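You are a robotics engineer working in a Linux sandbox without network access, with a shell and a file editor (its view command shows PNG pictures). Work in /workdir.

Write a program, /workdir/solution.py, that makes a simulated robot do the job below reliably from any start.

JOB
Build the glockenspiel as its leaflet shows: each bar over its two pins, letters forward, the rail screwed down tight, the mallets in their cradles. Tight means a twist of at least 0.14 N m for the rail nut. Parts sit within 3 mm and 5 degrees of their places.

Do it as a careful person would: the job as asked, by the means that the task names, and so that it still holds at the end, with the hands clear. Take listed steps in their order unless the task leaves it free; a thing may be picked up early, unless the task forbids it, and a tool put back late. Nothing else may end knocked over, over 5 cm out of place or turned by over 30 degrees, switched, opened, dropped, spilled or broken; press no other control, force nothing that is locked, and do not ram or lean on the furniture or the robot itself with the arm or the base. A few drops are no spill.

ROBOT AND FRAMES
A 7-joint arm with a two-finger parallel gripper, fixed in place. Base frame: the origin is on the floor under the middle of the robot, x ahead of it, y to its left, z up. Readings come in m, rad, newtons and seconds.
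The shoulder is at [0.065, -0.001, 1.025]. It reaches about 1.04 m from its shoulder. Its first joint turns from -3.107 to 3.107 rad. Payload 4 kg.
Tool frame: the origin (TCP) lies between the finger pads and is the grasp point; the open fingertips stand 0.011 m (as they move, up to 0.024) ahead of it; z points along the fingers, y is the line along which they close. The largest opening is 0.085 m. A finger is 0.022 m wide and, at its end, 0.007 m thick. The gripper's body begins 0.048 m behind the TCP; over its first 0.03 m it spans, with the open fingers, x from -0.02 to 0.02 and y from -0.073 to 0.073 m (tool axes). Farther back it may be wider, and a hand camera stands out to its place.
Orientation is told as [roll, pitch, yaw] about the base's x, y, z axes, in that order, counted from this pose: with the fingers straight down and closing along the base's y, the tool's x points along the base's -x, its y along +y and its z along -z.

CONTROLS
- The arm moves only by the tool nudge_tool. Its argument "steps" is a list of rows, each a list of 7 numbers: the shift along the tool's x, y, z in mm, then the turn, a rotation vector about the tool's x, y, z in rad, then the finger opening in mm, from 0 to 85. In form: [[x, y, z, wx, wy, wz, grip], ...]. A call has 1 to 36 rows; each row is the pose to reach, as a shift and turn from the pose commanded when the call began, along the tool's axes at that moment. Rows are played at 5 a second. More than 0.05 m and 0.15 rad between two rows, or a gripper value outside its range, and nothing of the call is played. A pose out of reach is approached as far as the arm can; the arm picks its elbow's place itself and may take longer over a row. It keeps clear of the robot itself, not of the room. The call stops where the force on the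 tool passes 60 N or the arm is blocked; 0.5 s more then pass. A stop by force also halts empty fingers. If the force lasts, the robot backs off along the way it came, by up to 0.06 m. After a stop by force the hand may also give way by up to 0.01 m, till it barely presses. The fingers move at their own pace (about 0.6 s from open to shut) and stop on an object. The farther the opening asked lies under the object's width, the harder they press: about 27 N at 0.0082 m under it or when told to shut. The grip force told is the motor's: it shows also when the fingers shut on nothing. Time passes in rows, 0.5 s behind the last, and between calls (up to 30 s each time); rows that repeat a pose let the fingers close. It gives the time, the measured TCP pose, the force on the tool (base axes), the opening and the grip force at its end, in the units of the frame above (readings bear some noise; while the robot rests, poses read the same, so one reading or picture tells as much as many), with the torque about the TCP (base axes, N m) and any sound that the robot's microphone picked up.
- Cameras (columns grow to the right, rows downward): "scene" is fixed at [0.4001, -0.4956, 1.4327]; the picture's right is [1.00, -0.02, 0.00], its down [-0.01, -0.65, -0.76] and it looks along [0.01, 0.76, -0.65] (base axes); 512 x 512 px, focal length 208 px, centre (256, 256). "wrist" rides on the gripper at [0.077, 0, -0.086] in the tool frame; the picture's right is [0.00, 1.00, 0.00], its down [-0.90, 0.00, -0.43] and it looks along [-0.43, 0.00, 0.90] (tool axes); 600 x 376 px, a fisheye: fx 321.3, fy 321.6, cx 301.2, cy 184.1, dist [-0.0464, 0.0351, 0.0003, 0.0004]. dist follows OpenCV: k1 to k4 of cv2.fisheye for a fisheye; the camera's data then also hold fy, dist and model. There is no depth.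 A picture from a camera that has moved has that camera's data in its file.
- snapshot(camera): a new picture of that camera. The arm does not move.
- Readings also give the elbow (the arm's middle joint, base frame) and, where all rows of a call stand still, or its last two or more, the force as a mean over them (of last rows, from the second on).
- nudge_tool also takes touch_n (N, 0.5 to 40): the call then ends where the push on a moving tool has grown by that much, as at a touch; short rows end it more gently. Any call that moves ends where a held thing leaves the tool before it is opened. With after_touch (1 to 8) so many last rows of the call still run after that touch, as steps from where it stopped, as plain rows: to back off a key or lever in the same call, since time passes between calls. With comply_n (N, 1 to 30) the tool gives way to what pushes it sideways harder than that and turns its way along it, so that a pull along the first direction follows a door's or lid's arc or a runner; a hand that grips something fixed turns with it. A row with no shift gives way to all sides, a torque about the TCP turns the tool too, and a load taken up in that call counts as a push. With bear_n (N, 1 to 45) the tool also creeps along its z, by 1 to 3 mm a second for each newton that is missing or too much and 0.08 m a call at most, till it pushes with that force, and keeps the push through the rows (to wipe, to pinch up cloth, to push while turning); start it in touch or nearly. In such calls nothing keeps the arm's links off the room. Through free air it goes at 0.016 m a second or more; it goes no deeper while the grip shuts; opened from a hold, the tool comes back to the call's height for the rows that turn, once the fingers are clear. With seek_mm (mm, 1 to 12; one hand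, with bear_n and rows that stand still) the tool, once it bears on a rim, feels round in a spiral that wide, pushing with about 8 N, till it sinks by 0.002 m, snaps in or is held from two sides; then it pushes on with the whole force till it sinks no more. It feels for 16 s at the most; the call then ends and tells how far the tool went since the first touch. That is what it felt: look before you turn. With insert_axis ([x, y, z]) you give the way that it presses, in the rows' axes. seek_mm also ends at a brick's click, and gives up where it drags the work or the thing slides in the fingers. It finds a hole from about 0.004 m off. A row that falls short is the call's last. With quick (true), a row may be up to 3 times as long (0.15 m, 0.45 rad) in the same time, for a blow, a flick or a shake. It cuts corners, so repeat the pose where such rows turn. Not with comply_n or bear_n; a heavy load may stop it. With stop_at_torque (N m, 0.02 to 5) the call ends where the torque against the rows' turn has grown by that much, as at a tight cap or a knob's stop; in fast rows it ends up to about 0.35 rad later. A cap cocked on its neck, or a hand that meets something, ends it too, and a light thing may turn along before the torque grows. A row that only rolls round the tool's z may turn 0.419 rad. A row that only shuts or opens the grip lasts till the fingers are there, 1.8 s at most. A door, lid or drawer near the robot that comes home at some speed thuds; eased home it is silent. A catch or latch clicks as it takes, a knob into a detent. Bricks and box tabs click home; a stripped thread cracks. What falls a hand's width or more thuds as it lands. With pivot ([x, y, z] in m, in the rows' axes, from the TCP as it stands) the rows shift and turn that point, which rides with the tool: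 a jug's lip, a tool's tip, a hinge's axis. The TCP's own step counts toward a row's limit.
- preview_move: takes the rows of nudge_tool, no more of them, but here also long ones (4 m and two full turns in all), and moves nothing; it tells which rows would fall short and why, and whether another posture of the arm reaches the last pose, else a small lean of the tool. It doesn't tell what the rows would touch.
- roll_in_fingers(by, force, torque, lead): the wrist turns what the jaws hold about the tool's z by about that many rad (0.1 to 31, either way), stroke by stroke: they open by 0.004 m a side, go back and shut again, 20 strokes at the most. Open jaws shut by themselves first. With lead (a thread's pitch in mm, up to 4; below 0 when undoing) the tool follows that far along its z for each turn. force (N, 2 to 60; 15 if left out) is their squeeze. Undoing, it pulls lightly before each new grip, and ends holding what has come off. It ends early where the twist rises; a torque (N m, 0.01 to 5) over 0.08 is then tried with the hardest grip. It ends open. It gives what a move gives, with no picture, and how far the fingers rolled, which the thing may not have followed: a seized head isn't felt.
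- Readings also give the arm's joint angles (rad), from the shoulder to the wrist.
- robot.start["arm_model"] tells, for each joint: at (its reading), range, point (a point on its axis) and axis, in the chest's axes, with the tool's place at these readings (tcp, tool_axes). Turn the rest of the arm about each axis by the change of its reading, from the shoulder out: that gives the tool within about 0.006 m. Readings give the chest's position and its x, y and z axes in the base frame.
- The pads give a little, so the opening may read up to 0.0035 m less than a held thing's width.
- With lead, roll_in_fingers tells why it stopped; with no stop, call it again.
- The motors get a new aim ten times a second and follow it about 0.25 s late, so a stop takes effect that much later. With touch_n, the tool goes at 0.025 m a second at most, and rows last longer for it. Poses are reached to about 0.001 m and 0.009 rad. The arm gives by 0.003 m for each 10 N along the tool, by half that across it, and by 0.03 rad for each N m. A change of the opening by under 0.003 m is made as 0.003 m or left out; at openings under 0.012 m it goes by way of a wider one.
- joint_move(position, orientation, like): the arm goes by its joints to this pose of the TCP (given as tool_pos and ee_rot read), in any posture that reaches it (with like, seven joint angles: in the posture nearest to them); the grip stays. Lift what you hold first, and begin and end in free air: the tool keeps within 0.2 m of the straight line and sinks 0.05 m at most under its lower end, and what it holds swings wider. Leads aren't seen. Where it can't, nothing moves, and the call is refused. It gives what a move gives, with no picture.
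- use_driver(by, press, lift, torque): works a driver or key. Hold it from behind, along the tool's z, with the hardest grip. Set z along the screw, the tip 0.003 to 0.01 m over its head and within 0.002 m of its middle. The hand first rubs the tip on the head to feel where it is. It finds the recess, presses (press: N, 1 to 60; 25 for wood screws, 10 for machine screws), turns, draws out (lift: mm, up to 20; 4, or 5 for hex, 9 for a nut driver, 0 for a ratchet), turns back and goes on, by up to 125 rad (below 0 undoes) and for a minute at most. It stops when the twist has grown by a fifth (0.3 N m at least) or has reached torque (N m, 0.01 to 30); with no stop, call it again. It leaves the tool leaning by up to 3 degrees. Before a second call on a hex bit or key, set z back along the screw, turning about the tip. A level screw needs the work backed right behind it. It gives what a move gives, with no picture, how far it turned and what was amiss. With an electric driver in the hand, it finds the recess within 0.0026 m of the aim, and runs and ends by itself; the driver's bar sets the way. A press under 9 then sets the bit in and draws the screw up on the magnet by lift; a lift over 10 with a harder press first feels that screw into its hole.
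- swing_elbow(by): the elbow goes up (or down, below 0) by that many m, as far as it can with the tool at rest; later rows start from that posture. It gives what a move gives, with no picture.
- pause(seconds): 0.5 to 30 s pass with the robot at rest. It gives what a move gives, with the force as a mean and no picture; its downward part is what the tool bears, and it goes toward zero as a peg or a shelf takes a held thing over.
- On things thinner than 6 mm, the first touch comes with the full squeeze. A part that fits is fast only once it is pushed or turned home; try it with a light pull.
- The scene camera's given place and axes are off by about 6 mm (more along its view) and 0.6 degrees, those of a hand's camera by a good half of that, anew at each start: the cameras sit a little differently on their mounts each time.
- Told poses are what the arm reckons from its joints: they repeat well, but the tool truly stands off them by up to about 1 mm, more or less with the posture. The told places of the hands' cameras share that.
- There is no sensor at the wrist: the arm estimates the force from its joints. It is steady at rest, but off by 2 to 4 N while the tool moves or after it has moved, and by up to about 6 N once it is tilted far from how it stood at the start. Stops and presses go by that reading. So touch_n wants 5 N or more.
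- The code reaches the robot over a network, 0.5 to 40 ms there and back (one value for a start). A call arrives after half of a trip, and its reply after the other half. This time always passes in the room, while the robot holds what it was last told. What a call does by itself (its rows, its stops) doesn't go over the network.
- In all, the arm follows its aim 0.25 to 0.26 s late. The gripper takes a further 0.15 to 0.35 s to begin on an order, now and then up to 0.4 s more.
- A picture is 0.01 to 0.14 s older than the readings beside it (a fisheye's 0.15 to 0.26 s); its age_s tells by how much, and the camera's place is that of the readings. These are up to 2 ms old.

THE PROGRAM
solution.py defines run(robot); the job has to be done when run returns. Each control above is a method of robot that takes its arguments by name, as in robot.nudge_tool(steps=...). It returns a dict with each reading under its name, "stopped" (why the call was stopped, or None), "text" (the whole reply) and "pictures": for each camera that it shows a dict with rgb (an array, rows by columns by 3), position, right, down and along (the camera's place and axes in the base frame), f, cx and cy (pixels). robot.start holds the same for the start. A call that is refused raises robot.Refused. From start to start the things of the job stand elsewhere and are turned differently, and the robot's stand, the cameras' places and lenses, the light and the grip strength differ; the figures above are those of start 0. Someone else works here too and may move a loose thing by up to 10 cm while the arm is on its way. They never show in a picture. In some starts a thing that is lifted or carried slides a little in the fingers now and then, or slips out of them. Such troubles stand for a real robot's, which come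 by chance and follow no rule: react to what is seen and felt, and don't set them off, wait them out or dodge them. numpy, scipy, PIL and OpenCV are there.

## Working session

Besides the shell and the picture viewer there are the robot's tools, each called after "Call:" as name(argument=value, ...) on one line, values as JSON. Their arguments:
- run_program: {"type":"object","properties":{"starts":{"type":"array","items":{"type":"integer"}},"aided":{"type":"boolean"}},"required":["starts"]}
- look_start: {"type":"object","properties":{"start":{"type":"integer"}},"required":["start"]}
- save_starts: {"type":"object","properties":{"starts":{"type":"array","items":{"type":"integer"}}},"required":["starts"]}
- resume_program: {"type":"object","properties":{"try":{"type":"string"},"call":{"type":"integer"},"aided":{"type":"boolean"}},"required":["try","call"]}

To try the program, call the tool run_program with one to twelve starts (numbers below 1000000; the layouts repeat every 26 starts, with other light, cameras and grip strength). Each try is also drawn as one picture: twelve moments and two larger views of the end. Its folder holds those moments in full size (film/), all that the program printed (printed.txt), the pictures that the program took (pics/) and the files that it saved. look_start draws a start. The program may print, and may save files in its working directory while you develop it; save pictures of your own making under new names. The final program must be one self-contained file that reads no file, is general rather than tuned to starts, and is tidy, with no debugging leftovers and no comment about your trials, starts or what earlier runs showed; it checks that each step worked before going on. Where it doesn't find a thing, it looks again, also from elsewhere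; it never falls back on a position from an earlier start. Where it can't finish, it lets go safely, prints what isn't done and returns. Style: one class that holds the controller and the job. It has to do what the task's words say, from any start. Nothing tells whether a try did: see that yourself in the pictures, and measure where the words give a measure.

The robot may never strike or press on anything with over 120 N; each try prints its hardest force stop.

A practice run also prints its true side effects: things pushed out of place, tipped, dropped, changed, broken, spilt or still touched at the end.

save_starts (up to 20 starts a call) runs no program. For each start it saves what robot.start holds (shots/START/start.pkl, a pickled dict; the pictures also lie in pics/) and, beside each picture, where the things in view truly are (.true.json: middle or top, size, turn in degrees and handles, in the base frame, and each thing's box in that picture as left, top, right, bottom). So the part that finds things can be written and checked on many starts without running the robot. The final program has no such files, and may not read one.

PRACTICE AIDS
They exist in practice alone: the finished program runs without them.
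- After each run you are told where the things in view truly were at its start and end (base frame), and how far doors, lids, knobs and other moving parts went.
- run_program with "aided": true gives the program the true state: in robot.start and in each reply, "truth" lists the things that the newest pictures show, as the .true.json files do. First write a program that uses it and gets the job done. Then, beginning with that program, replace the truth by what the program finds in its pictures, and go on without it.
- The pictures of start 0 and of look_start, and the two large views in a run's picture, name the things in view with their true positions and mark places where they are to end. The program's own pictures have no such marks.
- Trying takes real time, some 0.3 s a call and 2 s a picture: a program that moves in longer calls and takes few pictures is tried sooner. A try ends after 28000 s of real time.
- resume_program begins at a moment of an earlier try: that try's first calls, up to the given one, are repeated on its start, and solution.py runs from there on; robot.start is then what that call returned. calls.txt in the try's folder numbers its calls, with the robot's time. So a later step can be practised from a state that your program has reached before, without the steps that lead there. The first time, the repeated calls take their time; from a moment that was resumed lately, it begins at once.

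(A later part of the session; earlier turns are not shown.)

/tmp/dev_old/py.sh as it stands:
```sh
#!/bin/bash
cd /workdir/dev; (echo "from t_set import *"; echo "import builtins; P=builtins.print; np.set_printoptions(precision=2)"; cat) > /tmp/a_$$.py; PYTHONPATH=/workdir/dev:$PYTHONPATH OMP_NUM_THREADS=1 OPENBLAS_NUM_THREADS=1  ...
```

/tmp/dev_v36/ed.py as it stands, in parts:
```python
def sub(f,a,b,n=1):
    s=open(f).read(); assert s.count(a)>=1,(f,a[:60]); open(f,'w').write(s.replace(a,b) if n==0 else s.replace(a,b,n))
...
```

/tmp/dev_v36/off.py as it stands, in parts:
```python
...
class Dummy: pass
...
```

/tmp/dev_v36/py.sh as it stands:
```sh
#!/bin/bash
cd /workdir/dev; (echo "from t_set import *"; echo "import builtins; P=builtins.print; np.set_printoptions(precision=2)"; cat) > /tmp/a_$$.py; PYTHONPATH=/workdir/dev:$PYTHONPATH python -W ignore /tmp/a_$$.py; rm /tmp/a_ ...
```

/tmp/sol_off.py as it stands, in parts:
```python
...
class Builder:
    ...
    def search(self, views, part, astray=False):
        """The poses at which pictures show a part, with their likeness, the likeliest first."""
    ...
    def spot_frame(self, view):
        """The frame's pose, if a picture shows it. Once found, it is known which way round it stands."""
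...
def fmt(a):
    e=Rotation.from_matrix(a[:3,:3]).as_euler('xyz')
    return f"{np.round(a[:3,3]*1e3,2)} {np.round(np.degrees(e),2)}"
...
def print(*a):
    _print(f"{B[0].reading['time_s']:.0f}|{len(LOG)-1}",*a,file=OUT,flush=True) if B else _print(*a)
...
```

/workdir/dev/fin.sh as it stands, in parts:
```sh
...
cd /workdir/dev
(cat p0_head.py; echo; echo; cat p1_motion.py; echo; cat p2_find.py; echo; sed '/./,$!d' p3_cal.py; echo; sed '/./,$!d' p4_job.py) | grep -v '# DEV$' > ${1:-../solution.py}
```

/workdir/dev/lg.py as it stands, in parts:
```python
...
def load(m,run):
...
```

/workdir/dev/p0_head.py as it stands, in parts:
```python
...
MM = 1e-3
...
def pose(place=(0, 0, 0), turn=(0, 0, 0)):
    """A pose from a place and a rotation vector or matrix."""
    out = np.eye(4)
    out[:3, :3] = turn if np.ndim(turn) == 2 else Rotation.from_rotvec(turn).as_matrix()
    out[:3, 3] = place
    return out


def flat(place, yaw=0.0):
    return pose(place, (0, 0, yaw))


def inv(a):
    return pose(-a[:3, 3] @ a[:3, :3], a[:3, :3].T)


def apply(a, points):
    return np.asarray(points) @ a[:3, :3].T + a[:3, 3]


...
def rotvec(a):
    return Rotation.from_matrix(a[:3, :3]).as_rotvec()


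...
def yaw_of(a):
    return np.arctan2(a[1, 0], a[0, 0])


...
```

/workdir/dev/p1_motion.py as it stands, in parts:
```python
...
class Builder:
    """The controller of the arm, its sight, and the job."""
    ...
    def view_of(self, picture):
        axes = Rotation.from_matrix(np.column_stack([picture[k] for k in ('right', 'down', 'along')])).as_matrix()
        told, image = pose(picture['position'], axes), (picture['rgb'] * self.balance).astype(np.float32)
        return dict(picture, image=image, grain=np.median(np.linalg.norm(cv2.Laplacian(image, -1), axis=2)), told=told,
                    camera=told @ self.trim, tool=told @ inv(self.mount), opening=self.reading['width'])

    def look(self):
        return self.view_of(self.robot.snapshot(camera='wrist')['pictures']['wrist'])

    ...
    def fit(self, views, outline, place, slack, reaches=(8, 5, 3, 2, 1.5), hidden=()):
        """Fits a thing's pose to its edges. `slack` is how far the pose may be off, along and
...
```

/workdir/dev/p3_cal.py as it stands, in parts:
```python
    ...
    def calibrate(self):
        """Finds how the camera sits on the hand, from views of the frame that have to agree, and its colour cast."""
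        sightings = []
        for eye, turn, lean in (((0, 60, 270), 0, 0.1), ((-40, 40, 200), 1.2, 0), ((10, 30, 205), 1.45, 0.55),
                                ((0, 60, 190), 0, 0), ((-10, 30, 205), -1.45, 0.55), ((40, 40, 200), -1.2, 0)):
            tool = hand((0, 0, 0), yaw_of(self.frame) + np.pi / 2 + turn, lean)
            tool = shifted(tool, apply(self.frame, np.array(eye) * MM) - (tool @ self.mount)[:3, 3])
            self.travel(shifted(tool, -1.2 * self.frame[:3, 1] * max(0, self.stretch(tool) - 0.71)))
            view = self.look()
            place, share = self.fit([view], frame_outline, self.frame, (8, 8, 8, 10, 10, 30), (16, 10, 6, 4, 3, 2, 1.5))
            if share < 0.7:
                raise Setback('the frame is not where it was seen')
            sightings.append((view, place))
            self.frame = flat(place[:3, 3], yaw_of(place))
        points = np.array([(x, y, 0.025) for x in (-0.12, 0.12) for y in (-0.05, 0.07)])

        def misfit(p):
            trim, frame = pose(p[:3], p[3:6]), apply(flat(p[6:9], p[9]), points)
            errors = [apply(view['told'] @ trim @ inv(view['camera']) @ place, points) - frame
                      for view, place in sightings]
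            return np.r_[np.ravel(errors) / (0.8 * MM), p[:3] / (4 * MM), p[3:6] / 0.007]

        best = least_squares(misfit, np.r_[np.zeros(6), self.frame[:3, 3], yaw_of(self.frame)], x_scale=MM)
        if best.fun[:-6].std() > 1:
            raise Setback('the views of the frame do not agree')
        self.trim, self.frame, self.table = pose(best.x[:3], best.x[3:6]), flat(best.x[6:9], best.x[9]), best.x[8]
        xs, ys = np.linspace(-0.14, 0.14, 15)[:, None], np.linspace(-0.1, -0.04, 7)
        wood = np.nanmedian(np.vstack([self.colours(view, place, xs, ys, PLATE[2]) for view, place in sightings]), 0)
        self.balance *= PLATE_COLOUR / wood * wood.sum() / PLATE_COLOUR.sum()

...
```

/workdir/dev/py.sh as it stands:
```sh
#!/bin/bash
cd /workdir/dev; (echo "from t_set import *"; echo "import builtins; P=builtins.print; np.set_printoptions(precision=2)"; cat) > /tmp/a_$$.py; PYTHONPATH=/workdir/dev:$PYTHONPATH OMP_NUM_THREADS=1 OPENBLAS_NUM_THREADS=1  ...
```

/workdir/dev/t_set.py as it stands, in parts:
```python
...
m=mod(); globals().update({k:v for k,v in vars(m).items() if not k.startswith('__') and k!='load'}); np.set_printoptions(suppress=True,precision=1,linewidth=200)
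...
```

```bash
cd /workdir/dev; cat t_set.py; grep -n "def prepare" -A32 p4_job.py; ./py.sh <<'E'
import json,glob
from PIL import Image
r=Dummy(); r.start=pickle.load(open('/workdir/shots/20/start.pkl','rb')); b=m.Builder(r)
def V(n):
    j=json.load(open(f'/workdir/runs/064_start98/pics/{n:03d}_wrist.json')); j['rgb']=np.array(Image.open(f'/workdir/runs/064_start98/pics/{n:03d}_wrist.png').convert('RGB'))
    return b.view_of(j)
for seq in ((4,6,9,12,15,17),(23,25,28,30,34,36),(42,44,47,49,53,55)):
    b.frame=None
    b.frame=b.spot_frame(V(seq[0])); P(m.fmt(b.frame) if hasattr(m,'fmt') else b.frame)
    for n in seq[1:]:
        v=V(n)
        place,share=b.fit([v],m.frame_outline,b.frame,(8,8,8,10,10,30),(16,10,6,4,3,2,1.5))
        P(n,round(share,2),m.fmt(m.inv(b.frame)@place),round(float(v['grain']),1),round(float(v['image'].mean())))
        if share>.7: b.frame=m.flat(place[:3,3],m.yaw_of(place))
E
```

```text
from lg import *
m=mod(); globals().update({k:v for k,v in vars(m).items() if not k.startswith('__') and k!='load'}); np.set_printoptions(suppress=True,precision=1,linewidth=200)
rng=np.random.default_rng(0)
def triples(L,tag):
    i=0
    while i<len(L)-2:
        if all(tag in L[i+k]['tags'][:3] for k in range(3)): yield i; i+=3
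        else: i+=1
def tp(V,p):
    for v in V:
        for t in v['truth'] or []:
            if t['name']=='tone bar' and abs(t['size'][1]-p.length)<0.001: return flat(np.array(t['centre'])+UP*0.0005,np.radians(t['yaw'])+np.pi/2)
if __name__=='__main__':
  for run,name,idx in (('026_start4','teal bar',(58,63,68,73)),('026_start4','yellow bar',(46,)),('026_start0','yellow bar',(26,30)),('026_start3','red bar',(18,22))):
    b,L=load(m,run); p=[p for p in b.kit if p.name==name][0]
    for i in idx:
        V=L[i:i+3]; restore(b,V[0]); T=tp(V,p); out=''
        for cr in (False,True):
            m.CR[0]=cr; R=[]
            for k in range(8):
                g=T@pose(rng.normal(size=3)*(2,2,3)*MM,rng.normal(size=3)*(0.05,0.02,0.02))
                P,s=b.fit(V,p.outline,g,(6,5,8,120,100,60),(14,10,7,5,3,2,1.5)); R.append((s*100,(P[2,3]-T[2,3])*1e3,np.degrees(rotvec(inv(T)@P)[0])))
            R=np.array(sorted(R)); out+=f" | {R[-1]} {R[4]} {R[0]} lvl {b.fit(V,p.outline,T,(3,3,0,0,0,30),(5,3,2,1.5))[1]:.2f}"
        print(name[:3],i,round((T[2,3]-b.table)*1e3,1),out)
def dry(b):
    def mv(*c,**k): b.aim=c[-1]; b.n=len(c)
    b.lift_elbow=lambda:None; b.move=mv; b.set_fingers=lambda o:setattr(b,"opening",o); b.__class__=type('Dry',(m.Builder,),{'tool':property(lambda s:s.aim)})
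def stocked(pat='0[2-9][0-9]*'):
    seen=set()
    for run in [os.path.basename(r) for r in sorted(glob.glob('/workdir/runs/'+pat))[::-1] if os.path.exists(r+'/log.pkl')]:
        s=int(run.split('start')[-1])%26
        if s in seen: continue
        try: b,L=load(m,run)
        except Exception: continue
        ia=[i for i,v in enumerate(L) if v['tags'][0] in('approach','fetch')]
        if not ia or L[0]['tags'][0]!='find_frame' or any(L[ia[0]]['poses'][p.name] is None for p in b.kit[:8]): continue
        seen.add(s); restore(b,L[ia[0]]); dry(b); yield run,b,L
551:    def prepare(self):
552-        """Finds the frame, the leaflet and the parts."""
553-        for _ in range(3):
554-            try:
555-                self.find_frame()
556-                self.calibrate()
557-                return self.take_stock()
558-            except (Setback, self.robot.Refused) as why:
559-                print(f'Getting ready: {why}.')
560-                self.rise(0.25)
561-        raise Failure('the work cannot be made out')
562-
563-    def rise(self, height):
564-        self.move(shifted(self.aim, UP * max(0, self.table + height - self.aim[2, 3])), step=0.015, rest=2)
565-        self.aim = self.tool
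566-
567-    def build(self):
568-        """Does the leaflet's steps in their order, clears the hand away and tells how far the job got."""
569-        try:
570-            self.prepare()
571-            for kind in ('bar', 'rail', 'nut', 'mallet'):
572-                self.complete(kind)
573-        except (Setback, Failure, self.robot.Refused) as why:
574-            print(f'Stopped: {why}.')
575-        with suppress(Setback, self.robot.Refused):
576-            self.set_down()
577-            self.rise(0.2)
578-        missing = [part.name for part in self.kit if not part.done]
579-        print('Not done: ' + ', '.join(missing) + '.' if missing else 'The glockenspiel is built.')
580-
581-
582-def run(robot):
583-    Builder(robot).build()
[550.56 362.54 717.19] [  0.     0.   -49.94]
6 0.96 [ 2.03 -6.83  2.87] [ 0.2   0.3  -0.29] 5.4 92
9 0.97 [12.64 -2.59  0.77] [-0.22  0.27 -0.06] 5.1 110
12 0.95 [-1.77  1.39 -3.56] [-0.35  0.19  0.26] 5.1 96
15 0.95 [-10.37   0.39   3.66] [ 0.27  0.29 -0.18] 5.2 88
17 0.36 [ 1.46  0.25 -3.13] [ 0.11 -0.03  0.39] 5.1 105
[550.9  362.54 717.16] [  0.     0.   -49.97]
25 0.96 [ 1.57 -7.12  2.37] [ 0.19  0.27 -0.21] 5.4 87
28 0.97 [12.47 -2.86  1.08] [-0.21  0.27 -0.08] 5.1 104
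30 0.95 [-0.63  2.03 -3.23] [-0.31  0.15  0.2 ] 5.1 87
34 0.95 [-10.97   0.13   3.32] [ 0.2   0.27 -0.14] 5.2 93
36 0.3 [ 4.19  5.18 -3.02] [ 9.19 -1.69  1.16] 5.1 94
[550.99 362.1  716.83] [  0.     0.   -50.02]
44 0.96 [ 1.95 -6.61  3.35] [ 0.34  0.28 -0.21] 5.4 95
47 0.97 [11.98 -2.93  0.92] [-0.17  0.28 -0.06] 5.1 97
49 0.95 [-1.31  1.9  -3.71] [-0.35  0.17  0.25] 5.1 96
53 0.95 [-10.72   0.02   3.25] [ 0.23  0.29 -0.19] 5.2 84
55 0.32 [ 5.42  5.07 -3.13] [ 9.   -1.8   1.17] 5.1 98
```

```bash
cd /workdir/dev; ./py.sh <<'E'
import json,glob,time
from PIL import Image
r=Dummy(); r.start=pickle.load(open('/workdir/shots/20/start.pkl','rb')); b=m.Builder(r)
def V(n):
    j=json.load(open(f'/workdir/runs/064_start98/pics/{n:03d}_wrist.json')); j['rgb']=np.array(Image.open(f'/workdir/runs/064_start98/pics/{n:03d}_wrist.png').convert('RGB'))
    return b.view_of(j)
for seq in ((4,6,9,12,15,17),(23,25,28,30,34,36),(42,44,47,49,53,55)):
    b.frame=None; S=[]
    b.frame=b.spot_frame(V(seq[0])); P(m.fmt(b.frame) if hasattr(m,'fmt') else b.frame)
    for n in seq[1:]:
        v=V(n); t=time.time()
        fits=[b.fit([v],m.frame_outline,b.frame@pose((x,y,0)),(8,8,8,10,10,30),(16,10,6,4,3,2,1.5)) for x,y in product((0,-0.01,0.01),repeat=2)]
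        place,share=max(fits,key=lambda f:f[1])
        P(n,np.round([f[1] for f in fits],2),m.fmt(m.inv(b.frame)@place),round(time.time()-t,2))
        b.frame=m.flat(place[:3,3],m.yaw_of(place)); S.append((v,place))
    points = np.array([(x, y, 0.025) for x in (-0.12, 0.12) for y in (-0.05, 0.07)])
    def misfit(p):
        trim, frame = pose(p[:3], p[3:6]), apply(flat(p[6:9], p[9]), points)
        errors = [apply(view['told'] @ trim @ inv(view['camera']) @ place, points) - frame for view, place in S]
        return np.r_[np.ravel(errors) / (0.8 * MM), p[:3] / (4 * MM), p[3:6] / 0.007]
    best = least_squares(misfit, np.r_[np.zeros(6), b.frame[:3, 3], yaw_of(b.frame)], x_scale=MM)
    P(best.x*1e3,best.fun[:-6].std())
# trims of former runs
T=[]
for run in sorted(glob.glob('/workdir/runs/0[4-6]*')):
    if os.path.exists(run+'/log.pkl'):
        L=pickle.load(open(run+'/log.pkl','rb'))
        if L and L[0]['tags'][0]=='find_frame': T.append((int(run.split('start')[-1]),*(L[-1]['trim'][:3,3]*1e3),*(rotvec(L[-1]['trim'])*1e3)))
T=np.array(list({t[0]:t for t in T}.values())); P(len(T),T[:,1:].std(0),np.abs(T[:,1:]).max(0))
E
```

```text
[550.56 362.54 717.19] [  0.     0.   -49.94]
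6 [0.96 0.96 0.31 0.96 0.96 0.22 0.95 0.96 0.3 ] [ 2.03 -6.82  2.88] [ 0.2   0.3  -0.29] 0.64
9 [0.96 0.96 0.45 0.63 0.58 0.32 0.96 0.96 0.44] [12.65 -2.59  0.78] [-0.22  0.27 -0.06] 0.58
12 [0.94 0.4  0.95 0.94 0.32 0.94 0.94 0.35 0.95] [-1.77  1.39 -3.56] [-0.35  0.18  0.26] 0.65
15 [0.95 0.36 0.28 0.95 0.95 0.37 0.48 0.19 0.22] [-10.37   0.39   3.67] [ 0.27  0.29 -0.18] 0.77
17 [0.37 0.23 0.97 0.34 0.34 0.97 0.29 0.23 0.97] [ 2.51 14.72 -4.12] [ 0.3  -0.21  0.17] 0.66
[   6.24   -5.64   -7.86   -3.34    5.84   -0.5   557.06  355.    725.57 -873.89] 0.21164518446036046
[550.9  362.54 717.16] [  0.     0.   -49.97]
25 [0.96 0.96 0.31 0.96 0.96 0.33 0.96 0.96 0.31] [ 1.57 -7.12  2.37] [ 0.19  0.27 -0.21] 0.77
28 [0.97 0.97 0.44 0.64 0.59 0.32 0.97 0.97 0.45] [12.47 -2.86  1.08] [-0.21  0.27 -0.08] 0.66
30 [0.95 0.39 0.95 0.95 0.22 0.95 0.95 0.35 0.95] [-0.63  2.03 -3.23] [-0.31  0.15  0.2 ] 0.61
34 [0.95 0.33 0.31 0.95 0.95 0.37 0.49 0.23 0.21] [-10.97   0.13   3.32] [ 0.19  0.27 -0.14] 0.67
36 [0.31 0.2  0.98 0.3  0.31 0.98 0.36 0.21 0.98] [ 2.24 14.52 -3.79] [ 0.33 -0.14  0.22] 0.61
[   6.35   -5.66   -6.79   -2.48    5.45    1.81  557.04  354.91  724.39 -875.87] 0.20146619165110446
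[550.99 362.1  716.83] [  0.     0.   -50.02]
44 [0.96 0.96 0.31 0.96 0.96 0.28 0.96 0.95 0.3 ] [ 1.95 -6.61  3.36] [ 0.33  0.28 -0.21] 0.69
47 [0.97 0.98 0.43 0.63 0.61 0.33 0.97 0.97 0.47] [11.97 -2.92  0.92] [-0.17  0.29 -0.06] 0.61
49 [0.95 0.41 0.95 0.95 0.24 0.95 0.95 0.35 0.95] [-1.3   1.9  -3.71] [-0.35  0.17  0.25] 0.61
53 [0.95 0.23 0.27 0.95 0.95 0.38 0.49 0.21 0.22] [-10.72   0.02   3.25] [ 0.23  0.29 -0.19] 0.69
55 [0.32 0.19 0.98 0.31 0.29 0.98 0.41 0.21 0.98] [ 2.45 14.51 -3.75] [ 0.31 -0.2   0.19] 0.7
[   6.29   -5.72   -7.33   -3.42    4.88    1.03  557.09  354.99  725.15 -875.54] 0.237304775528859
62 [1.95 1.99 3.82 3.62 2.73 2.65] [5.67 5.2  9.56 8.96 8.27 8.05]
```

```bash
cd /workdir/dev; cat ed.py; python - <<'E'
from ed import *
sub('p3_cal.py',"""            view = self.look()
            place, share = self.fit([view], frame_outline, self.frame, (8, 8, 8, 10, 10, 30), (16, 10, 6, 4, 3, 2, 1.5))
            if share < 0.7:
""","""            view = self.look()
            guesses = [self.frame @ pose((x * MM, y * MM, 0)) for x, y in product((0, -12, 12), (0, -8, 8, -16, 16))]
            place, share = max((self.fit([view], frame_outline, guess, (8, 8, 8, 10, 10, 30), (16, 10, 6, 4, 3, 2, 1.5))
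                                for guess in guesses), key=lambda fit: fit[1])
            if share < 0.7:
""")
E
sed -n 25,45p p3_cal.py; cat fin.sh mk.sh
```

```text
def sub(f,a,b,n=1):
    s=open(f).read(); assert s.count(a)>=1,(f,a[:60]); open(f,'w').write(s.replace(a,b) if n==0 else s.replace(a,b,n))
def between(f,a,b,new):
    s=open(f).read(); i=s.index(a); j=s.index(b,i) if b else len(s); open(f,'w').write(s[:i]+new+s[j:])
                    return
        raise Setback('the frame is not to be seen')

    def calibrate(self):
        """Finds how the camera sits on the hand, from views of the frame that have to agree, and its colour cast."""
        sightings = []
        for eye, turn, lean in (((0, 60, 270), 0, 0.1), ((-40, 40, 200), 1.2, 0), ((10, 30, 205), 1.45, 0.55),
                                ((0, 60, 190), 0, 0), ((-10, 30, 205), -1.45, 0.55), ((40, 40, 200), -1.2, 0)):
            tool = hand((0, 0, 0), yaw_of(self.frame) + np.pi / 2 + turn, lean)
            tool = shifted(tool, apply(self.frame, np.array(eye) * MM) - (tool @ self.mount)[:3, 3])
            self.travel(shifted(tool, -1.2 * self.frame[:3, 1] * max(0, self.stretch(tool) - 0.71)))
            view = self.look()
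            guesses = [self.frame @ pose((x * MM, y * MM, 0)) for x, y in product((0, -12, 12), (0, -8, 8, -16, 16))]
            place, share = max((self.fit([view], frame_outline, guess, (8, 8, 8, 10, 10, 30), (16, 10, 6, 4, 3, 2, 1.5))
                                for guess in guesses), key=lambda fit: fit[1])
            if share < 0.7:
                raise Setback('the frame is not where it was seen')
            sightings.append((view, place))
            self.frame = flat(place[:3, 3], yaw_of(place))
        points = np.array([(x, y, 0.025) for x in (-0.12, 0.12) for y in (-0.05, 0.07)])

#!/bin/bash
# builds the clean solution.py
cd /workdir/dev
(cat p0_head.py; echo; echo; cat p1_motion.py; echo; cat p2_find.py; echo; sed '/./,$!d' p3_cal.py; echo; sed '/./,$!d' p4_job.py) | grep -v '# DEV$' > ${1:-../solution.py}
#!/bin/bash
# mk.sh extra files... : builds solution.py
cd /workdir/dev
(cat p0_head.py; echo; echo; cat p1_motion.py; echo; for f in p2_find.py p3_cal.py "$@"; do cat $f; echo; done) > ../solution.py
python -c "import ast;ast.parse(open('/workdir/solution.py').read())"
```

```bash
cd /workdir/dev; cat p4_job.py | sed -n 1,300p
```

```text
    # ---------------------------------------------------------------- taking a part

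    def strain(self, tool):
        """How awkward a pose is for the arm; infinite if it cannot take it."""
        if not self.reachable(tool, 2 * MM):
            return np.inf
        return (tilt_of(tool) + 0.1 * abs(wrap(yaw_of(tool) - self.bearing(tool[:3, 3])))
                + 15 * max(0, self.stretch(tool) - EASY_STRETCH) + 1.5 * (not self.reachable(tool)))

    def effort(self, tool, opening, obstacles):
        """The strain of a pose, and more where the hand has little room; infinite if it has none."""
        strain = self.strain(tool)
        if strain == np.inf:
            return strain
        boxes = placed(tool, hand_boxes(opening))
        room, to_leaflet = clearance(boxes, obstacles[:-1]), clearance(boxes, obstacles[-1:])
        if room < 0.4 * MM or to_leaflet < -9 * MM:
            return np.inf
        return (strain + 100 * max(0, 4 * MM - room)
                + 20 * max(0, 15 * MM - to_leaflet) + 200 * max(0, 3 * MM - to_leaflet))

    def easiest(self, tools, opening, obstacles):
        """The least sum of cost and effort among some tool poses, each with a cost, and the index of that pose."""
        least, best = np.inf, 0
        for bound, index in sorted((cost + self.strain(tool), index) for index, (cost, tool) in enumerate(tools)):
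            if bound >= least:
                break
            cost, tool = tools[index]
            least, best = min((least, best), (cost + self.effort(tool, opening, obstacles), index))
        return least, best

    def choose_seat(self, part, held, seats, obstacles):
        """The cost of the easiest of some seats for a part that is held so, and that seat."""
        frame, back = shifted(self.frame, part.hover * UP), inv(held)
        tools = [(extra, frame @ seat @ back) for extra, seat in seats]
        cost, index = self.easiest(tools, part.width + 7 * MM, obstacles)
        return cost, seats[index][1] if seats else part.seat

    def choose_grip(self, part, grips, seats):
        """The tool's pose in the part's axes, and the opening, that suit both taking it and one of the seats."""
        obstacles, least, best = self.obstacles(part), np.inf, None
        ways = [(extra + self.strain(part.pose @ grip), extra, grip) for extra, grip in grips]
        openings = [(0, part.width + 13 * MM), (0.15, part.width + 8 * MM), (0.4, part.width + 5 * MM)]
        for bound, extra, grip in sorted(ways, key=lambda way: way[0]):
            if bound >= least:
                break
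            tools = [shifted(part.pose @ grip, high * UP) for high in (0, APPROACH)]
            failed = sum(np.all(np.less(gap(tools[0], tried), (12 * MM, 0.35))) for tried in part.tried)
            extra += 0.3 * failed ** 2 if failed < 4 else np.inf
            cost, opening = min((extra + narrow + max(self.effort(tool, opening, obstacles) for tool in tools), opening)
                                for narrow, opening in openings)
            if cost < least:
                cost += self.choose_seat(part, inv(grip), seats, obstacles)[0]
            if cost < least:
                least, best = cost, (grip, opening)
        return best

    def lay_bys(self, part, avoid=()):
        """Free places across the mats or before the frame, as seats; the more room round one, the less it costs."""
        obstacles, seats = [*self.obstacles(part), *avoid], []
        if part.kind == 'rail':
            spots = [self.frame @ flat((x, y, part.half[2]))
                     for x, y in product(np.linspace(-0.03, 0.03, 7), (-0.15, -0.135))]
        else:
            spots = [mat @ flat((x, y, MAT[2] + part.half[2]), yaw)
                     for mat, x, y, yaw in product(self.mats, (-0.02, 0.02), np.linspace(0, 0.09, 7), (-0.25, 0, 0.25))]
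        for spot in spots:
            margins = sum(clearance([(spot, part.half + np.array(room) * MM)], obstacles) > 0
                          for room in ((3, 6, 0), (10, 18, 0), (10, 30, 0)))
            seats += [(2 / margins, inv(self.frame) @ spot @ flat((0, 0, 0), turn)) for turn in (0, np.pi) if margins]
        return seats

    def handy(self, part, spots, grips, seats):
        """The spots, each with the added cost of taking a part on from there by one of the grips to a seat."""
        obstacles, rated = self.obstacles(part), []
        grips = [(extra + self.choose_seat(part, inv(grip), seats, obstacles)[0], grip) for extra, grip in grips]
        for cost, spot in spots:
            tools = [(extra, self.frame @ spot @ grip) for extra, grip in grips if extra < np.inf]
            rated.append((cost + self.easiest(tools, part.width + 11 * MM, obstacles)[0], spot))
        return rated

    def errands(self, part):
        """What may be done with a part, the most useful first, each with the grips and the seats for it.
        What lies askew is laid on a free spot, and what lies the wrong way up is turned over there."""
        if not part.face_down and not part.on_edge:
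            yield self.put, part.grips, [(cost + 0.15 * gap(part.pose, self.frame @ seat)[1], seat)
                                         for cost, seat in part.seats]
        grips, spots = part.grips, self.lay_bys(part)
        if part.kind == 'mallet':
            grips, spots = grips + part.turning, [(cost, spot) for cost, spot in spots if spot[0, 0] > 0]
        elif part.kind == 'nut' and (part.on_edge or part.face_down):
            tip = pose(turn=(0, -1.05, 0)) if part.on_edge else pose(5 * MM * UP, (0, 1.35, 0))
            stands = [(cost, spot @ flat((0, 0, 0), yaw) @ tip) for (cost, spot), yaw in product(spots, (0, np.pi / 2))]
            if part.on_edge:
                yield self.roll_over, grips, stands
            for side in (1.4, -1.4, 1.0, -1.0, 2.0, -2.0) if part.face_down else ():
                part.pose = flat(part.pose[:3, 3], self.bearing(part.pose[:3, 3]) + side)
                yield self.roll_over, part.turning, stands
        elif part.on_edge:
            yield self.roll_over, grips, [(cost, spot @ pose(turn=(roll, 0, 0)))
                                          for (cost, spot), roll in product(spots, (-0.7, 0.7))]
        elif part.face_down:
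            foot = pose((part.length / 2, 0, 0))
            stands = [(cost + 4 * angle, spot @ foot @ pose(turn=(0, angle, 0)) @ inv(foot) @ pose(turn=np.pi * axis))
                      for (cost, spot), angle, axis in product(spots, (1.2, 1.3, 1.4), np.eye(3)[:2])]
            yield self.tip_over, part.turning, stands
            spots = self.handy(part, spots, part.turning, stands)
        elif part.kind == 'bar':
            spots = self.handy(part, spots, grips[::2], part.seats)
        yield self.lay_down, grips, spots
        roll = np.arctan2(part.pose[2, 1], part.pose[2, 2])
        upright = pose(turn=(-roll, 0, 0)) @ pose(-0.8 * part.half[1] * abs(np.sin(roll)) * UP)
        yield (self.lay_down, [(cost, upright @ grip) for cost, grip in grips],
               [(cost, spot @ inv(upright)) for cost, spot in spots])

    def easiest_push(self, way, by, spots, turns, obstacles):
        """The cost and the pose of the easiest push with the shut fingers, at one of some spots in the axes `way`."""
        def effort(tool):
            return max(self.effort(shifted(tool, share * by + 2 * MM * UP), 0.0, obstacles)
                       for share in (0, 0.3, 0.7, 1))

        tools = [way @ pose(spot) @ grip_at(0, 0, turn, lean, 0.0)
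                 for spot, turn, lean in product(spots, turns, (0, 0.3, 0.6, 0.9))]
        return min(((effort(tool), tool) for tool in tools), key=lambda push: push[0])

    def slides(self, part):
        """Ways to slide a part to where it can be gripped, the easiest first: each a cost, the pose
        of the shut fingers behind the part or on its top, which of the two it is, and the shift."""
        obstacles, level, ways = self.obstacles(part), flat(part.pose[:3, 3], yaw_of(part.pose)), []
        least = min(clearance([(shifted(level, MM * UP), part.half)], obstacles), 0) - MM
        front = min(apply(inv(self.frame), level[:3, 3])[1], -0.15) - 5 * MM
        turns = np.arange(16) * np.pi / 8
        for angle in turns[::2]:
            way, square = level @ flat((0, 0, 0), angle), abs(np.sin(2 * angle)) < 0.5
            depth = part.half[round(abs(np.sin(angle)))]
            topples = part.on_edge and square and depth == part.half.min()
            for distance in np.arange(15, 125, 10) * MM:
                there = shifted(level, distance * way[:3, 0])
                if (clearance([(shifted(there, MM * UP), part.half)], obstacles) < least
                        or apply(inv(self.frame), there[:3, 3])[1] < front):
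                    break
                if clearance(bulk(part, shifted(there, 20 * MM * UP)), obstacles) < 0:
                    continue
                if topples or any(self.effort(there @ grip, part.width + 11 * MM, obstacles) < 2.5
                                  for _, grip in part.grips):
                    by = (distance + 6 * MM) * way[:3, 0]
                    cost, tool = self.easiest_push(way, by, [part.half * UP], turns, obstacles)
                    ways.append((cost + 10 * distance + 1, tool, True, by))
                    if part.kind == 'nut' or square:
                        high = part.half[2] - 6 * MM if topples else MM - part.half[2]
                        spots = [(-depth - 15 * MM, side, high) for side in (0, -5 * MM, 5 * MM)]
                        cost, tool = self.easiest_push(way, by, spots, turns[::4], obstacles)
                        ways.append((cost + 10 * distance, tool, False, by))
                    break
        return sorted((way for way in ways if way[0] < np.inf), key=lambda way: way[0])

    def slide(self, part, ways):
        """Pushes or draws a part to a freer spot, by another way if one has failed."""
        _, tool, on_top, by = ways[sum(gap(part.pose, other)[0] < 8 * MM for other in part.stuck) % len(ways)]
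        part.stuck.append(part.pose)
        self.travel(shifted(tool, APPROACH * UP), 0.0)
        self.lower(self.rows(self.aim, shifted(tool, -5 * MM * UP * on_top), 0.003))
        if on_top:
            self.move(shifted(self.aim, by), step=0.004, bear_n=9)
        else:
            self.move(shifted(self.aim, 2 * MM * UP * bool(self.reading['stopped'])))
            self.move(shifted(self.aim, by), step=0.004, touch_n=14)
            self.move(shifted(self.aim, -3 * MM * unit(by)))
        part.pose = shifted(part.pose, (self.tool - tool)[:3, 3] * (1, 1, 0))

    def make_room(self, part):
        """Slides a part that cannot be gripped. If it does not slide, a part that stands in the way is laid aside."""
        ways = self.slides(part)
        print('   slides', [(round(float(w[0]), 1), w[2], np.round(w[3] @ self.frame[:3, :2] * 1e3).tolist()) for w in ways])  # DEV
        others = self.neighbours(part, 0.1) if not ways or len(part.stuck) > 1 else []
        for other in sorted(others, key=lambda other: len(other.tried)):
            place, other.pose = other.pose, None
            shifts = [0 * UP] if self.plan(part, self.errands) else [] if ways else [by for *_, by in self.slides(part)]
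            other.pose = place
            if shifts and self.examine(other, place):
                other.done, spots = False, self.lay_bys(other, bulk(part, shifted(part.pose, shifts[0])))
                if self.fetch(other, lambda _: [(self.lay_down, other.grips, spots)]):
                    return
        if ways:
            self.slide(part, ways)

    def plan(self, part, errands):
        """The best errand that a grip allows, its seats, that grip and the opening."""
        for errand, grips, seats in errands(part):
            way = self.choose_grip(part, grips, seats)
            if way:
                return errand, seats, *way
        return None

    def fetch(self, part, errands):
        """Brings the open fingers over a part, makes sure that it still lies there, takes it and runs one of
        the errands. Returns which, or None if there is no room for the fingers."""
        for _ in range(3):
            plan = self.plan(part, errands)
            if not plan:
                return None
            errand, seats, grip, opening = plan
            self.travel(shifted(part.pose @ grip, APPROACH * UP), opening)
            view = self.look()
            slack = (2, 2, 0, 0, 0, 40) if part.kind == 'nut' else (4, 4, 0, 0, 0, 40)
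            place, share = self.fit([view], part.outline, part.pose, slack, (10, 7, 5, 3, 2, 1.5))
            mark = max(self.likeness(view, part, place), self.agreement(view, part, place),
                       share * (part.on_edge or part.face_down))
            print(part.name, 'seen', errand.__name__, fmt(inv(self.frame) @ place), round(mark, 2), 'tool', fmt(inv(self.frame) @ self.tool), opening)  # DEV
            distance, angle = gap(part.pose, place)
            if mark < 0.58 or distance < 7 * MM and angle < 0.15:
                break
            part.pose = place
        part.tried.append(part.pose @ grip)
        if mark < 0.58 or distance > 7 * MM:
            raise Setback('it is not where it was')
        part.pose = place
        self.pick(part, grip)
        errand(part, seats)
        return errand

    def lower(self, poses, force=6.0):
        """Goes down through poses until the hand touches. Returns how far it is still above the last."""
        self.play(poses, touch_n=force)
        return self.tool[2, 3] - poses[-1][2, 3]

    def holding(self):
        return self.reading['gripper_force'] > 8 and -3.6 * MM < self.reading['width'] - self.part.width < 3 * MM

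    def pick(self, part, grip):
        """Goes down round a part, closes the fingers on it and lifts it."""
        tool = part.pose @ grip
        self.move(shifted(tool, APPROACH * 0.6 * UP), step=0.01, rest=0)
        short = self.lower(self.rows(self.aim, tool, 0.004) + [tool] * 2)
        if short > 2 * MM:
            short = self.lower(self.rows(self.aim, tool, 0.002) + [tool] * 2)
        if short > {'nut': 5, 'rail': 4}.get(part.kind, 2) * MM:
            part.tried.append(tool)
            raise Setback('the fingers met something on their way down')
        if self.reading['stopped']:
            self.move(shifted(self.aim, 1.5 * MM * UP))
        self.set_fingers(0.0)
        self.part, self.held = part, inv(self.tool) @ part.pose
        self.held[1, 3] = 0
        print('   gripped', self.reading['width'], self.reading['gripper_force'], fmt(grip @ inv(self.tool) @ part.pose), round(short * 1e3, 1))  # DEV
        if not self.holding():
            raise Setback('the fingers did not close on it')
        self.carry(shifted(self.aim, 20 * MM * UP), step=0.007)

    def carry(self, tool, **options):
        why = self.move(tool, rest=2, **options)
        if why or not self.holding():
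            raise Setback(why or 'it slipped out of the fingers')

    def lay_down(self, part, seats):
        """Lowers the held part onto one of these spots and lets it go."""
        tool = self.frame @ self.choose_seat(part, self.held, seats, self.obstacles())[1] @ inv(self.held)
        self.travel(shifted(tool, 20 * MM * UP))
        self.lower(self.rows(self.aim, tool, 0.003))
        state(self, '   laid')  # DEV
        self.release()

    def tip_over(self, part, seats):
        """Stands the held bar on its far end, past the upright, and lets it fall on its back."""
        self.lay_down(part, seats)
        upright = part.pose[:3, 0] * np.sign(part.pose[2, 0])
        foot = part.pose[:3, 3] - upright * part.length / 2
        part.pose = flat(foot + BAR_HEIGHT / 2 * UP, np.arctan2(upright[1], upright[0])) @ pose((part.length / 2, 0, 0))

    def roll_over(self, part, seats):
        """Sets a nut that is upside down on its rim, or lays flat what stands on its edge, a nut its +x face up."""
        self.lay_down(part, seats)
        ahead = -part.pose[:3, 2] if part.kind == 'nut' else part.pose[:3, 0]
        vars(part).update(part.forms[not part.on_edge], face_down=False)
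        part.pose = flat(part.pose[:3, 3], np.arctan2(ahead[1], ahead[0]))
        part.top = ahead if part.on_edge else UP

    # ---------------------------------------------------------------- seating a part

    def check_hold(self, view):
        """Measures how the part lies in the fingers: as before, or else somewhere round there after a slide."""
        part, fits = self.part, []
        slack = {'nut': (2, 2, 1, 20, 20, 0), 'mallet': (6, 1, 2, 0, 80, 20)}.get(part.kind, (5, 1, 2, 15, 80, 20))
        slides = product(np.array([0, -6, 6, -13, 13]) * MM, (0,) if part.kind == 'nut' else (0, -0.1, 0.1))
        for slide, pitch in [(0, 0), *slides]:
            guess = view['tool'] @ pose((0, 0, 0.02), (0, pitch, 0)) @ pose((slide, 0, -0.02)) @ self.held
            place = self.fit([view], part.outline, guess, slack, (8, 5, 3, 2, 1.5) if fits else (3, 2, 1.5))[0]
            fits.append((self.agreement(view, part, place) - 0.04 * min(len(fits), 2), place))
            if fits[-1][0] > 0.85:
                break
        mark, place = max(fits, key=lambda fit: fit[0])
        print('   hold', fmt(inv(view['tool'] @ self.held) @ place), round(mark, 2), len(fits))  # DEV
        if mark < (0.35 if part.kind == 'nut' else 0.5):
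            raise Setback('it does not lie well in the fingers')
        self.held = inv(view['tool']) @ place
        return place

    def aim_at_seat(self, part, seats):
        """Brings the held part over its seat by sight, and returns the seat's pose."""
```

```bash
cd /workdir/dev; cat p4_job.py | sed -n 300,552p
```

```text
        """Brings the held part over its seat by sight, and returns the seat's pose."""
        seat, frame = self.choose_seat(part, self.held, seats, self.obstacles())[1], self.frame
        self.travel(shifted(frame @ seat, (part.hover + 10 * MM) * UP) @ inv(self.held))
        for _ in range(4):
            if not self.holding():
                raise Setback('it slipped out of the fingers')
            view = self.look()
            frame = self.follow_frame([view], bulk(part, self.check_hold(view)))
            nearby = [(extra + gap(seat, other)[1], other) for extra, other in seats]
            cost, seat = self.choose_seat(part, self.held, nearby, self.obstacles())
            if cost == np.inf:
                raise Setback('it cannot be seated the way it is held')
            target = shifted(frame @ seat, part.hover * UP) @ inv(self.held)
            distance, angle = gap(self.tool, target)
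            if distance < 3 * MM and angle < 0.03:
                break
            self.carry(target, step=0.005)
        return frame @ seat

    def descent(self, seat, high, low, step, wiggle=0.0, swing=0.0, about=(0, 0, 0), dip=0.0):
        """Tool poses that sink the held part between two heights over its seat. It circles by
        `wiggle`, swings about its point `about`, and that point hangs lowest by the angle `dip`."""
        poses, pivot = [], apply(seat, about)
        count = int(np.ceil((high - low) / step))
        for k, z in enumerate(np.linspace(high, low, count + 1)):
            share, phase = min(1, k / 2, (count - k) / 2), k * np.pi / 3
            shift = wiggle * share * np.array([np.cos(phase), np.sin(phase), 0]) + z * UP
            turn = swing * share * np.sin(phase) * UP + dip * np.cross(UP, unit(pivot - seat[:3, 3]))
            poses.append(pose(pivot + shift, turn) @ pose(-pivot) @ seat @ inv(self.held))
        return poses

    def feel_for_stud(self):
        """Circles ever wider with the nut bearing on the stud's tip, until it drops on."""
        start = self.tool
        for angles in np.arange(36).reshape(-1, 3) * np.pi / 6:
            self.play([shifted(start, np.array([radius * np.cos(angle), radius * np.sin(angle), -2]) * MM)
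                       for angle, radius in zip(angles, 0.7 + 0.14 * angles)])
            print('   feel', np.round((self.tool-start)[:3,3]@self.frame[:3,:3]*1e3,1), self.reading['ft_force'])  # DEV
            if self.tool[2, 3] < start[2, 3] - 1.4 * MM:
                break
        self.aim = self.tool

    def sink(self, part, seat, wide):
        """Lowers the held part onto its pins, studs or cradles, circling that widely. Tells whether it went on."""
        if part.kind == 'bar':
            short = self.lower(self.descent(seat, 12 * MM, 5.8 * MM, 0.8 * MM, 0.6 * wide))
            allowed = 1.8 * MM
        elif part.kind == 'mallet':
            short = self.lower(self.descent(seat, 13 * MM, 1 * MM, 1 * MM))
            allowed = 3 * MM
        elif part.kind == 'nut':
            poses, allowed = self.descent(seat, 13 * MM, 7 * MM, 0.35 * MM, 0.6 * MM), 2 * MM
            short = self.lower(poses, 5)
            if short > allowed:
                print('   touch', np.round((self.tool-poses[-1])[:3,3]@self.frame[:3,:3]*1e3,1), self.reading['ft_force'])  # DEV
                self.feel_for_stud()
                short = self.lower(self.rows(self.aim, shifted(self.aim, (poses[-1] - self.aim)[2, 3] * UP), MM), 5)
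        else:
            near = (np.sign(self.held[0, 0]) * STUD_X, 0, 0)
            self.play(self.descent(seat, 21 * MM, 15.5 * MM, 0.3 * MM, 1.1 * wide, 0, near, 0.014)
                      + self.descent(seat, 15.2 * MM, 10 * MM, 0.3 * MM, 0, 0.01, near, 0.014), touch_n=9)
            state(self, '   rail')  # DEV
            short = np.inf if self.reading['stopped'] else self.lower(self.descent(seat, 11 * MM, 0.5 * MM, 1 * MM), 8)
            allowed = 12 * MM
        print('   sink', round(short * 1e3, 1), fmt(inv(seat) @ self.tool @ self.held), (self.reading['stopped'] or '')[:40])  # DEV
        return short < allowed

    def release(self):
        part = self.part
        part.pose = self.tool @ self.held
        self.set_fingers(part.width + 7 * MM)
        self.part, across = None, self.aim[:3, 1]
        self.move(shifted(self.aim, 25 * MM * unit(UP - across * across[2])), step=0.008, rest=2)

    def put(self, part, seats):
        """Sets the held part in its place and lets it go; if it does not go on, it is lifted and aimed anew."""
        for wide in (0.8, 0.8, 1.3, 1.8):
            seat = self.aim_at_seat(part, seats)
            if self.sink(part, seat, wide * MM) and self.holding():
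                self.release()
                return
            self.carry(shifted(seat, part.hover * UP) @ inv(self.held), step=0.004)
        raise Setback('it does not go onto its place')

    def offset(self, views, part):
        """A part's pose at its seat, and how far its ends are beside and above that; infinite if it is not there."""
        others = [box for other in self.kit if other.done and other is not part and other.seat[2, 3] >= part.seat[2, 3]
                  for box in bulk(other, self.frame @ other.seat)]
        seat = self.follow_frame(views, bulk(part, self.frame @ part.seat)) @ part.seat
        slack = {'nut': (2, 2, 3, 50, 50, 0), 'mallet': (4, 2, 2, 0, 15, 20),
                 'rail': (3, 3, 3, 20, 15, 10), 'bar': (3, 3, 4, 15, 60, 30)}[part.kind]
        place, share = max((self.fit(views, part.outline, shifted(seat, high * UP), slack, (6, 4, 3, 2, 1.5), others)
                            for high in (0, 3 * MM, 6 * MM)[:3 if part.kind == 'nut' else 1]), key=lambda fit: fit[1])
        ends = np.array([[-0.6], [0.6]]) * part.half * (1, 0, 0)
        errors = apply(place, ends) - apply(seat, ends)
        print('   sits', part.name, len(views), fmt(inv(seat) @ place), round(share, 2))  # DEV
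        mistaken = part.kind == 'bar' and share < 0.8 and self.judge(views, part, place) < 0.4
        if share < (0.68 if part.kind == 'rail' else 0.45) or mistaken or errors[:, 2].min() < -5 * MM:
            return place, np.inf, np.inf
        return place, np.linalg.norm(errors[:, :2], axis=1).max(), errors[:, 2].max()

    def near_seat(self, part):
        return part.pose is not None and not part.on_edge and any(
            np.all(np.less(gap(part.pose, self.frame @ seat), (20 * MM, 0.5))) for _, seat in part.seats)

    def sits(self, part, views=None):
        """Whether a part lies in its place; a nut may still stand high on its stud."""
        place, *errors = self.offset(views or self.close_views(part, self.frame @ part.seat), part)
        seated = np.all(errors < np.array({'nut': (3, 9.5), 'mallet': (2.2, 6.5)}.get(part.kind, (3, 3.5))) * MM)
        if seated:
            part.pose = place
        return seated

    def check_seat(self, part):
        """Looks at a part that has just been let go. A nut has to rest on the start of the thread."""
        if not self.sits(part, [self.look()] if part.kind == 'bar' else None):
            raise Setback('it does not sit in its place')
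        if part.kind == 'nut' and (part.pose - self.frame @ part.seat)[2, 3] < 3 * MM:
            part.face_down = True
            raise Setback('it slides over the thread this way up')

    # ---------------------------------------------------------------- screwing

    def choose_stroke(self, nut):
        """The tool poses of one clockwise stroke round a stud, as upright and as long as reach allows."""
        centre, obstacles = flat(apply(self.frame, nut.seat[:3, 3])), self.obstacles(nut)
        for lean, swing in ((0, 1.1), (0.15, 0.9), (0.3, 0.8), (0.45, 0.75), (0.6, 0.6), (0.75, 0.5)):
            for middle in self.bearing(centre[:3, 3]) + np.array([0, -0.3, 0.3]):
                stroke = [centre @ grip_at(0, -4 * MM, middle + turn, lean, nut.width, corner=0.3)
                          for turn in np.linspace(swing, -swing, round(16 * swing) + 1)]
                if all(self.stretch(tool) < 0.715 and self.effort(tool, 0.028, obstacles) < np.inf for tool in stroke):
                    return stroke, 2 * swing
        raise Failure(f'the {nut.name} is out of reach')

    def twist(self, nut, stroke):
        """Makes one stroke on a nut with the hardest grip. Counts the signs that the nut stood fast: the
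        twist ends the stroke, or the pads slip and ride up its knurls, which widens the opening."""
        self.aim = blend(self.aim, self.tool, 0.6)
        self.play(stroke[:1] * 2)
        self.set_fingers(0.0)
        narrowest, count = self.reading['width'], 4 if len(stroke) > 10 else 2
        if abs(narrowest - nut.width) > 3.6 * MM:
            nut.pose = None
            raise Setback('the fingers did not close on it')
        for first in range(1, len(stroke), count):
            stopped = self.play(stroke[first:first + count], stop_at_torque=TWIST)
            narrowest = min(narrowest, self.reading['width'])
            knurls = min(2, int((self.reading['width'] - narrowest) / KNURL))
            if stopped or knurls:
                break
        if stopped and 'torque' not in stopped:
            raise Setback(f'the stroke ended early: {stopped}')
        self.log.append(f"{(self.reading['width'] - narrowest) * 1e3:.1f}{'S' if stopped else ''}")  # DEV
        self.set_fingers(0.029)
        self.move(stroke[0], rest=0)
        return bool(stopped) + knurls

    def screw(self, nut):
        """Turns a nut until it stands fast stroke after stroke, and looks whether it is down on the rail."""
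        stroke, angle = self.choose_stroke(nut)
        self.unflip()
        self.travel(shifted(stroke[0], APPROACH * UP), 0.03)
        if self.lower(self.rows(self.aim, stroke[0], 0.004) + stroke[:1]) > 3 * MM:
            raise Setback('the fingers met something on their way down')
        fast = 0
        self.log = []  # DEV
        for _ in range(int(11 * 2 * np.pi / angle)):
            signs = self.twist(nut, stroke)
            fast = fast + signs if signs else 0
            if fast >= 4:
                break
        print('   screw', round(angle, 2), round(len(self.log) * angle / 2 / np.pi, 1), *self.log)  # DEV
        self.move(shifted(self.aim, APPROACH * UP), step=0.01)
        if fast < 4 or self.offset(self.close_views(nut, self.frame @ nut.seat), nut)[2] > 1.5 * MM:
            raise Setback('it is not yet tight on the rail')

    # ---------------------------------------------------------------- the job

    def set_down(self):
        """Puts a held part back where it was taken, or else onto what lies under it, and lifts the hand."""
        part = self.part
        if part is not None and self.holding():
            home = part.pose @ inv(self.held)
            with suppress(Setback):
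                self.move(shifted(self.aim, 15 * MM * UP), step=0.005)
                self.travel(shifted(home, APPROACH * UP))
            self.lower(self.rows(self.aim, shifted(self.aim, (self.table - self.aim[2, 3]) * UP), 0.003))
        if part is not None:
            part.pose = flat((self.tool @ self.held)[:3, 3], yaw_of(self.tool @ self.held))
            self.part = None
        if self.opening == 0 and (part is not None or self.reading['width'] > 2 * MM):
            self.set_fingers(min(self.reading['width'] + 9 * MM, 0.085))
        self.rise(0.11)

    def unflip(self):
        """Takes the empty hand high up and turns the wrist back, if that has flipped over."""
        if self.reading['joint angles'][5] < 0:
            print('FLIPPED', np.round(self.reading['joint angles'], 2))  # DEV
            perch = self.perch(self.bearing(self.frame[:3, 3]))
            for _ in range(3):
                with suppress(Setback):
                    self.travel(perch)
            self.unwind(perch)

    def install(self, part):
        """Takes a part to its place. After each setback it looks afresh where the part and the frame are."""
        for attempt in range(25):
            try:
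                self.unflip()
                if attempt > 1:
                    self.check_frame()
                seated = self.near_seat(part) and self.sits(part)
                if not seated and (attempt or part.pose is None or self.near_seat(part) or part.face_down
                                   or part.kind == 'nut'):
                    self.locate(part)
                    for nut in (other for other in self.neighbours(part, 0) if other.kind == 'nut'):
                        self.examine(nut, nut.pose)
                    seated = self.near_seat(part) and self.sits(part)
                if not seated or part.face_down:
                    errand = self.fetch(part, self.errands)
                    if errand is None:
                        self.make_room(part)
                        raise Setback('there was no room for the fingers')
                    if errand != self.put:
                        continue
                    self.check_seat(part)
                if part.kind == 'nut':
                    self.screw(part)
                part.done = True
                return
            except (Setback, self.robot.Refused) as why:
                print(f'The {part.name}: {why}.')
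                self.set_down()
        raise Failure(f'the {part.name} could not be fitted')

    def complete(self, kind):
        """Installs all parts of a kind, and again those that a last look does not find in their places."""
        parts = [part for part in self.kit if part.kind == kind]
        for _ in range(3):
            for part in parts:
                if not part.done:
                    self.install(part)
            if kind in ('rail', 'nut'):
                return
            views = self.close_views(parts[0], self.frame @ parts[len(parts) // 2].seat)
            for part in parts:
                part.done = self.sits(part, views) or self.sits(part)
            if all(part.done for part in parts):
                return
        raise Failure(f'the {kind}s do not stay in their places')

    def prepare(self):
        """Finds the frame, the leaflet and the parts."""
```

```bash
cd /workdir/runs; python - <<'E'
import glob,re,numpy as np,collections
D=collections.defaultdict(list)
for f in sorted(glob.glob('05[6-9]*/dev.txt')+glob.glob('06*/dev.txt')):
    r=f.split('/')[0]
    for l in open(f):
        w=l.split()
        if len(w)<3: continue
        if w[1]=='frame': D['frame'].append((float(w[-1]),r,w[0]))
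        elif w[1]=='sits': D['sits '+(w[3] if w[2]!='rail' else 'rail')].append((float(w[-1]),r,w[0]))
        elif w[1]=='hold': D['hold'].append((float(w[-2]),r,w[0]))
        elif ' seen ' in l: 
            k=re.search(r'\] ([\d.]+) tool',l); D['seen '+(w[2] if w[1]!='rail' else 'rail')].append((float(k.group(1)),r,w[0]))
for k,v in D.items():
    v.sort(); a=np.array([x[0] for x in v]); print(k,len(a),np.round(np.percentile(a,[0,1,3,10,50]),2),[(x[0],x[1][:3]+'_'+x[1].split('start')[1],x[2]) for x in v[:7]])
E
```

```text
seen bar 351 [0.09 0.58 0.64 0.75 1.  ] [(0.09, '056_71', '467|74'), (0.22, '058_9', '490|80'), (0.41, '056_69', '299|51'), (0.57, '062_81', '783|132'), (0.6, '063_92', '248|52'), (0.64, '056_71', '352|60'), (0.64, '056_71', '602|101')]
hold 742 [0.4  0.65 0.71 0.78 0.93] [(0.4, '056_72', '864|168'), (0.49, '063_89', '258|53'), (0.59, '063_88', '223|47'), (0.61, '056_72', '866|169'), (0.62, '063_87', '225|47'), (0.62, '063_88', '221|46'), (0.63, '058_7', '377|69')]
frame 1506 [0.67 0.78 0.82 0.86 0.93] [(0.67, '056_70', '1086|146'), (0.67, '056_72', '1243|187'), (0.68, '056_70', '1389|149'), (0.72, '056_70', '669|115'), (0.73, '056_70', '1494|170'), (0.75, '056_71', '616|103'), (0.76, '057_73', '697|17')]
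sits bar 464 [0.27 0.52 0.73 0.82 0.94] [(0.27, '058_9', '298|49'), (0.35, '056_70', '337|68'), (0.42, '058_3', '163|33'), (0.47, '058_2', '436|79'), (0.5, '056_72', '377|75'), (0.53, '058_2', '459|85'), (0.53, '062_75', '269|58')]
seen rail 94 [0.   0.   0.   0.07 0.92] [(0.0, '056_72', '616|116'), (0.0, '056_72', '635|121'), (0.0, '056_72', '656|126'), (0.0, '056_72', '675|131'), (0.0, '056_72', '694|136'), (0.0, '056_72', '716|141'), (0.0, '058_7', '612|107')]
sits rail 28 [0.81 0.81 0.82 0.84 0.88] [(0.81, '058_3', '1137|207'), (0.82, '057_73', '723|20'), (0.83, '062_79', '280|57'), (0.84, '056_68', '753|139'), (0.84, '058_6', '643|115'), (0.85, '062_77', '290|60'), (0.85, '063_86', '282|58')]
seen nut 112 [0.03 0.48 0.5  0.8  0.98] [(0.03, '063_90', '317|63'), (0.48, '056_71', '1628|221'), (0.48, '058_6', '1629|287'), (0.49, '058_6', '1678|297'), (0.52, '058_6', '1605|282'), (0.55, '058_6', '1653|292'), (0.61, '056_71', '1651|226')]
sits nut 152 [0.48 0.48 0.49 0.53 0.78] [(0.48, '061_6', '1378|65'), (0.48, '061_6', '1430|73'), (0.48, '061_6', '1483|81'), (0.48, '061_6', '1583|97'), (0.49, '061_6', '1557|93'), (0.49, '061_6', '987|5'), (0.5, '061_6', '1064|17')]
seen mallet 74 [0.   0.09 0.26 0.63 0.87] [(0.0, '056_70', '1394|150'), (0.13, '059_9', '2135|0'), (0.26, '056_71', '2321|301'), (0.27, '056_68', '1557|178'), (0.5, '056_71', '2277|291'), (0.53, '058_2', '1512|191'), (0.54, '056_71', '2299|296')]
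sits mallet 121 [0.08 0.09 0.1  0.11 0.75] [(0.08, '058_9', '3249|434'), (0.09, '058_9', '2662|346'), (0.1, '058_9', '2266|278'), (0.1, '058_9', '2618|339'), (0.1, '058_9', '2722|356'), (0.1, '058_9', '2789|369'), (0.11, '058_9', '2191|265')]
```

```bash
cd /workdir/dev; ./fin.sh; cp ../solution.py old/v65_solution.py 2>/dev/null; mkdir -p old/v65; cp p?_*.py old/v65/; python -c "import ast;ast.parse(open('/workdir/solution.py').read())"; awk 'length>120' ../solution.py | wc -l; wc -l ../solution.py
```

```text
0
1797 ../solution.py
```

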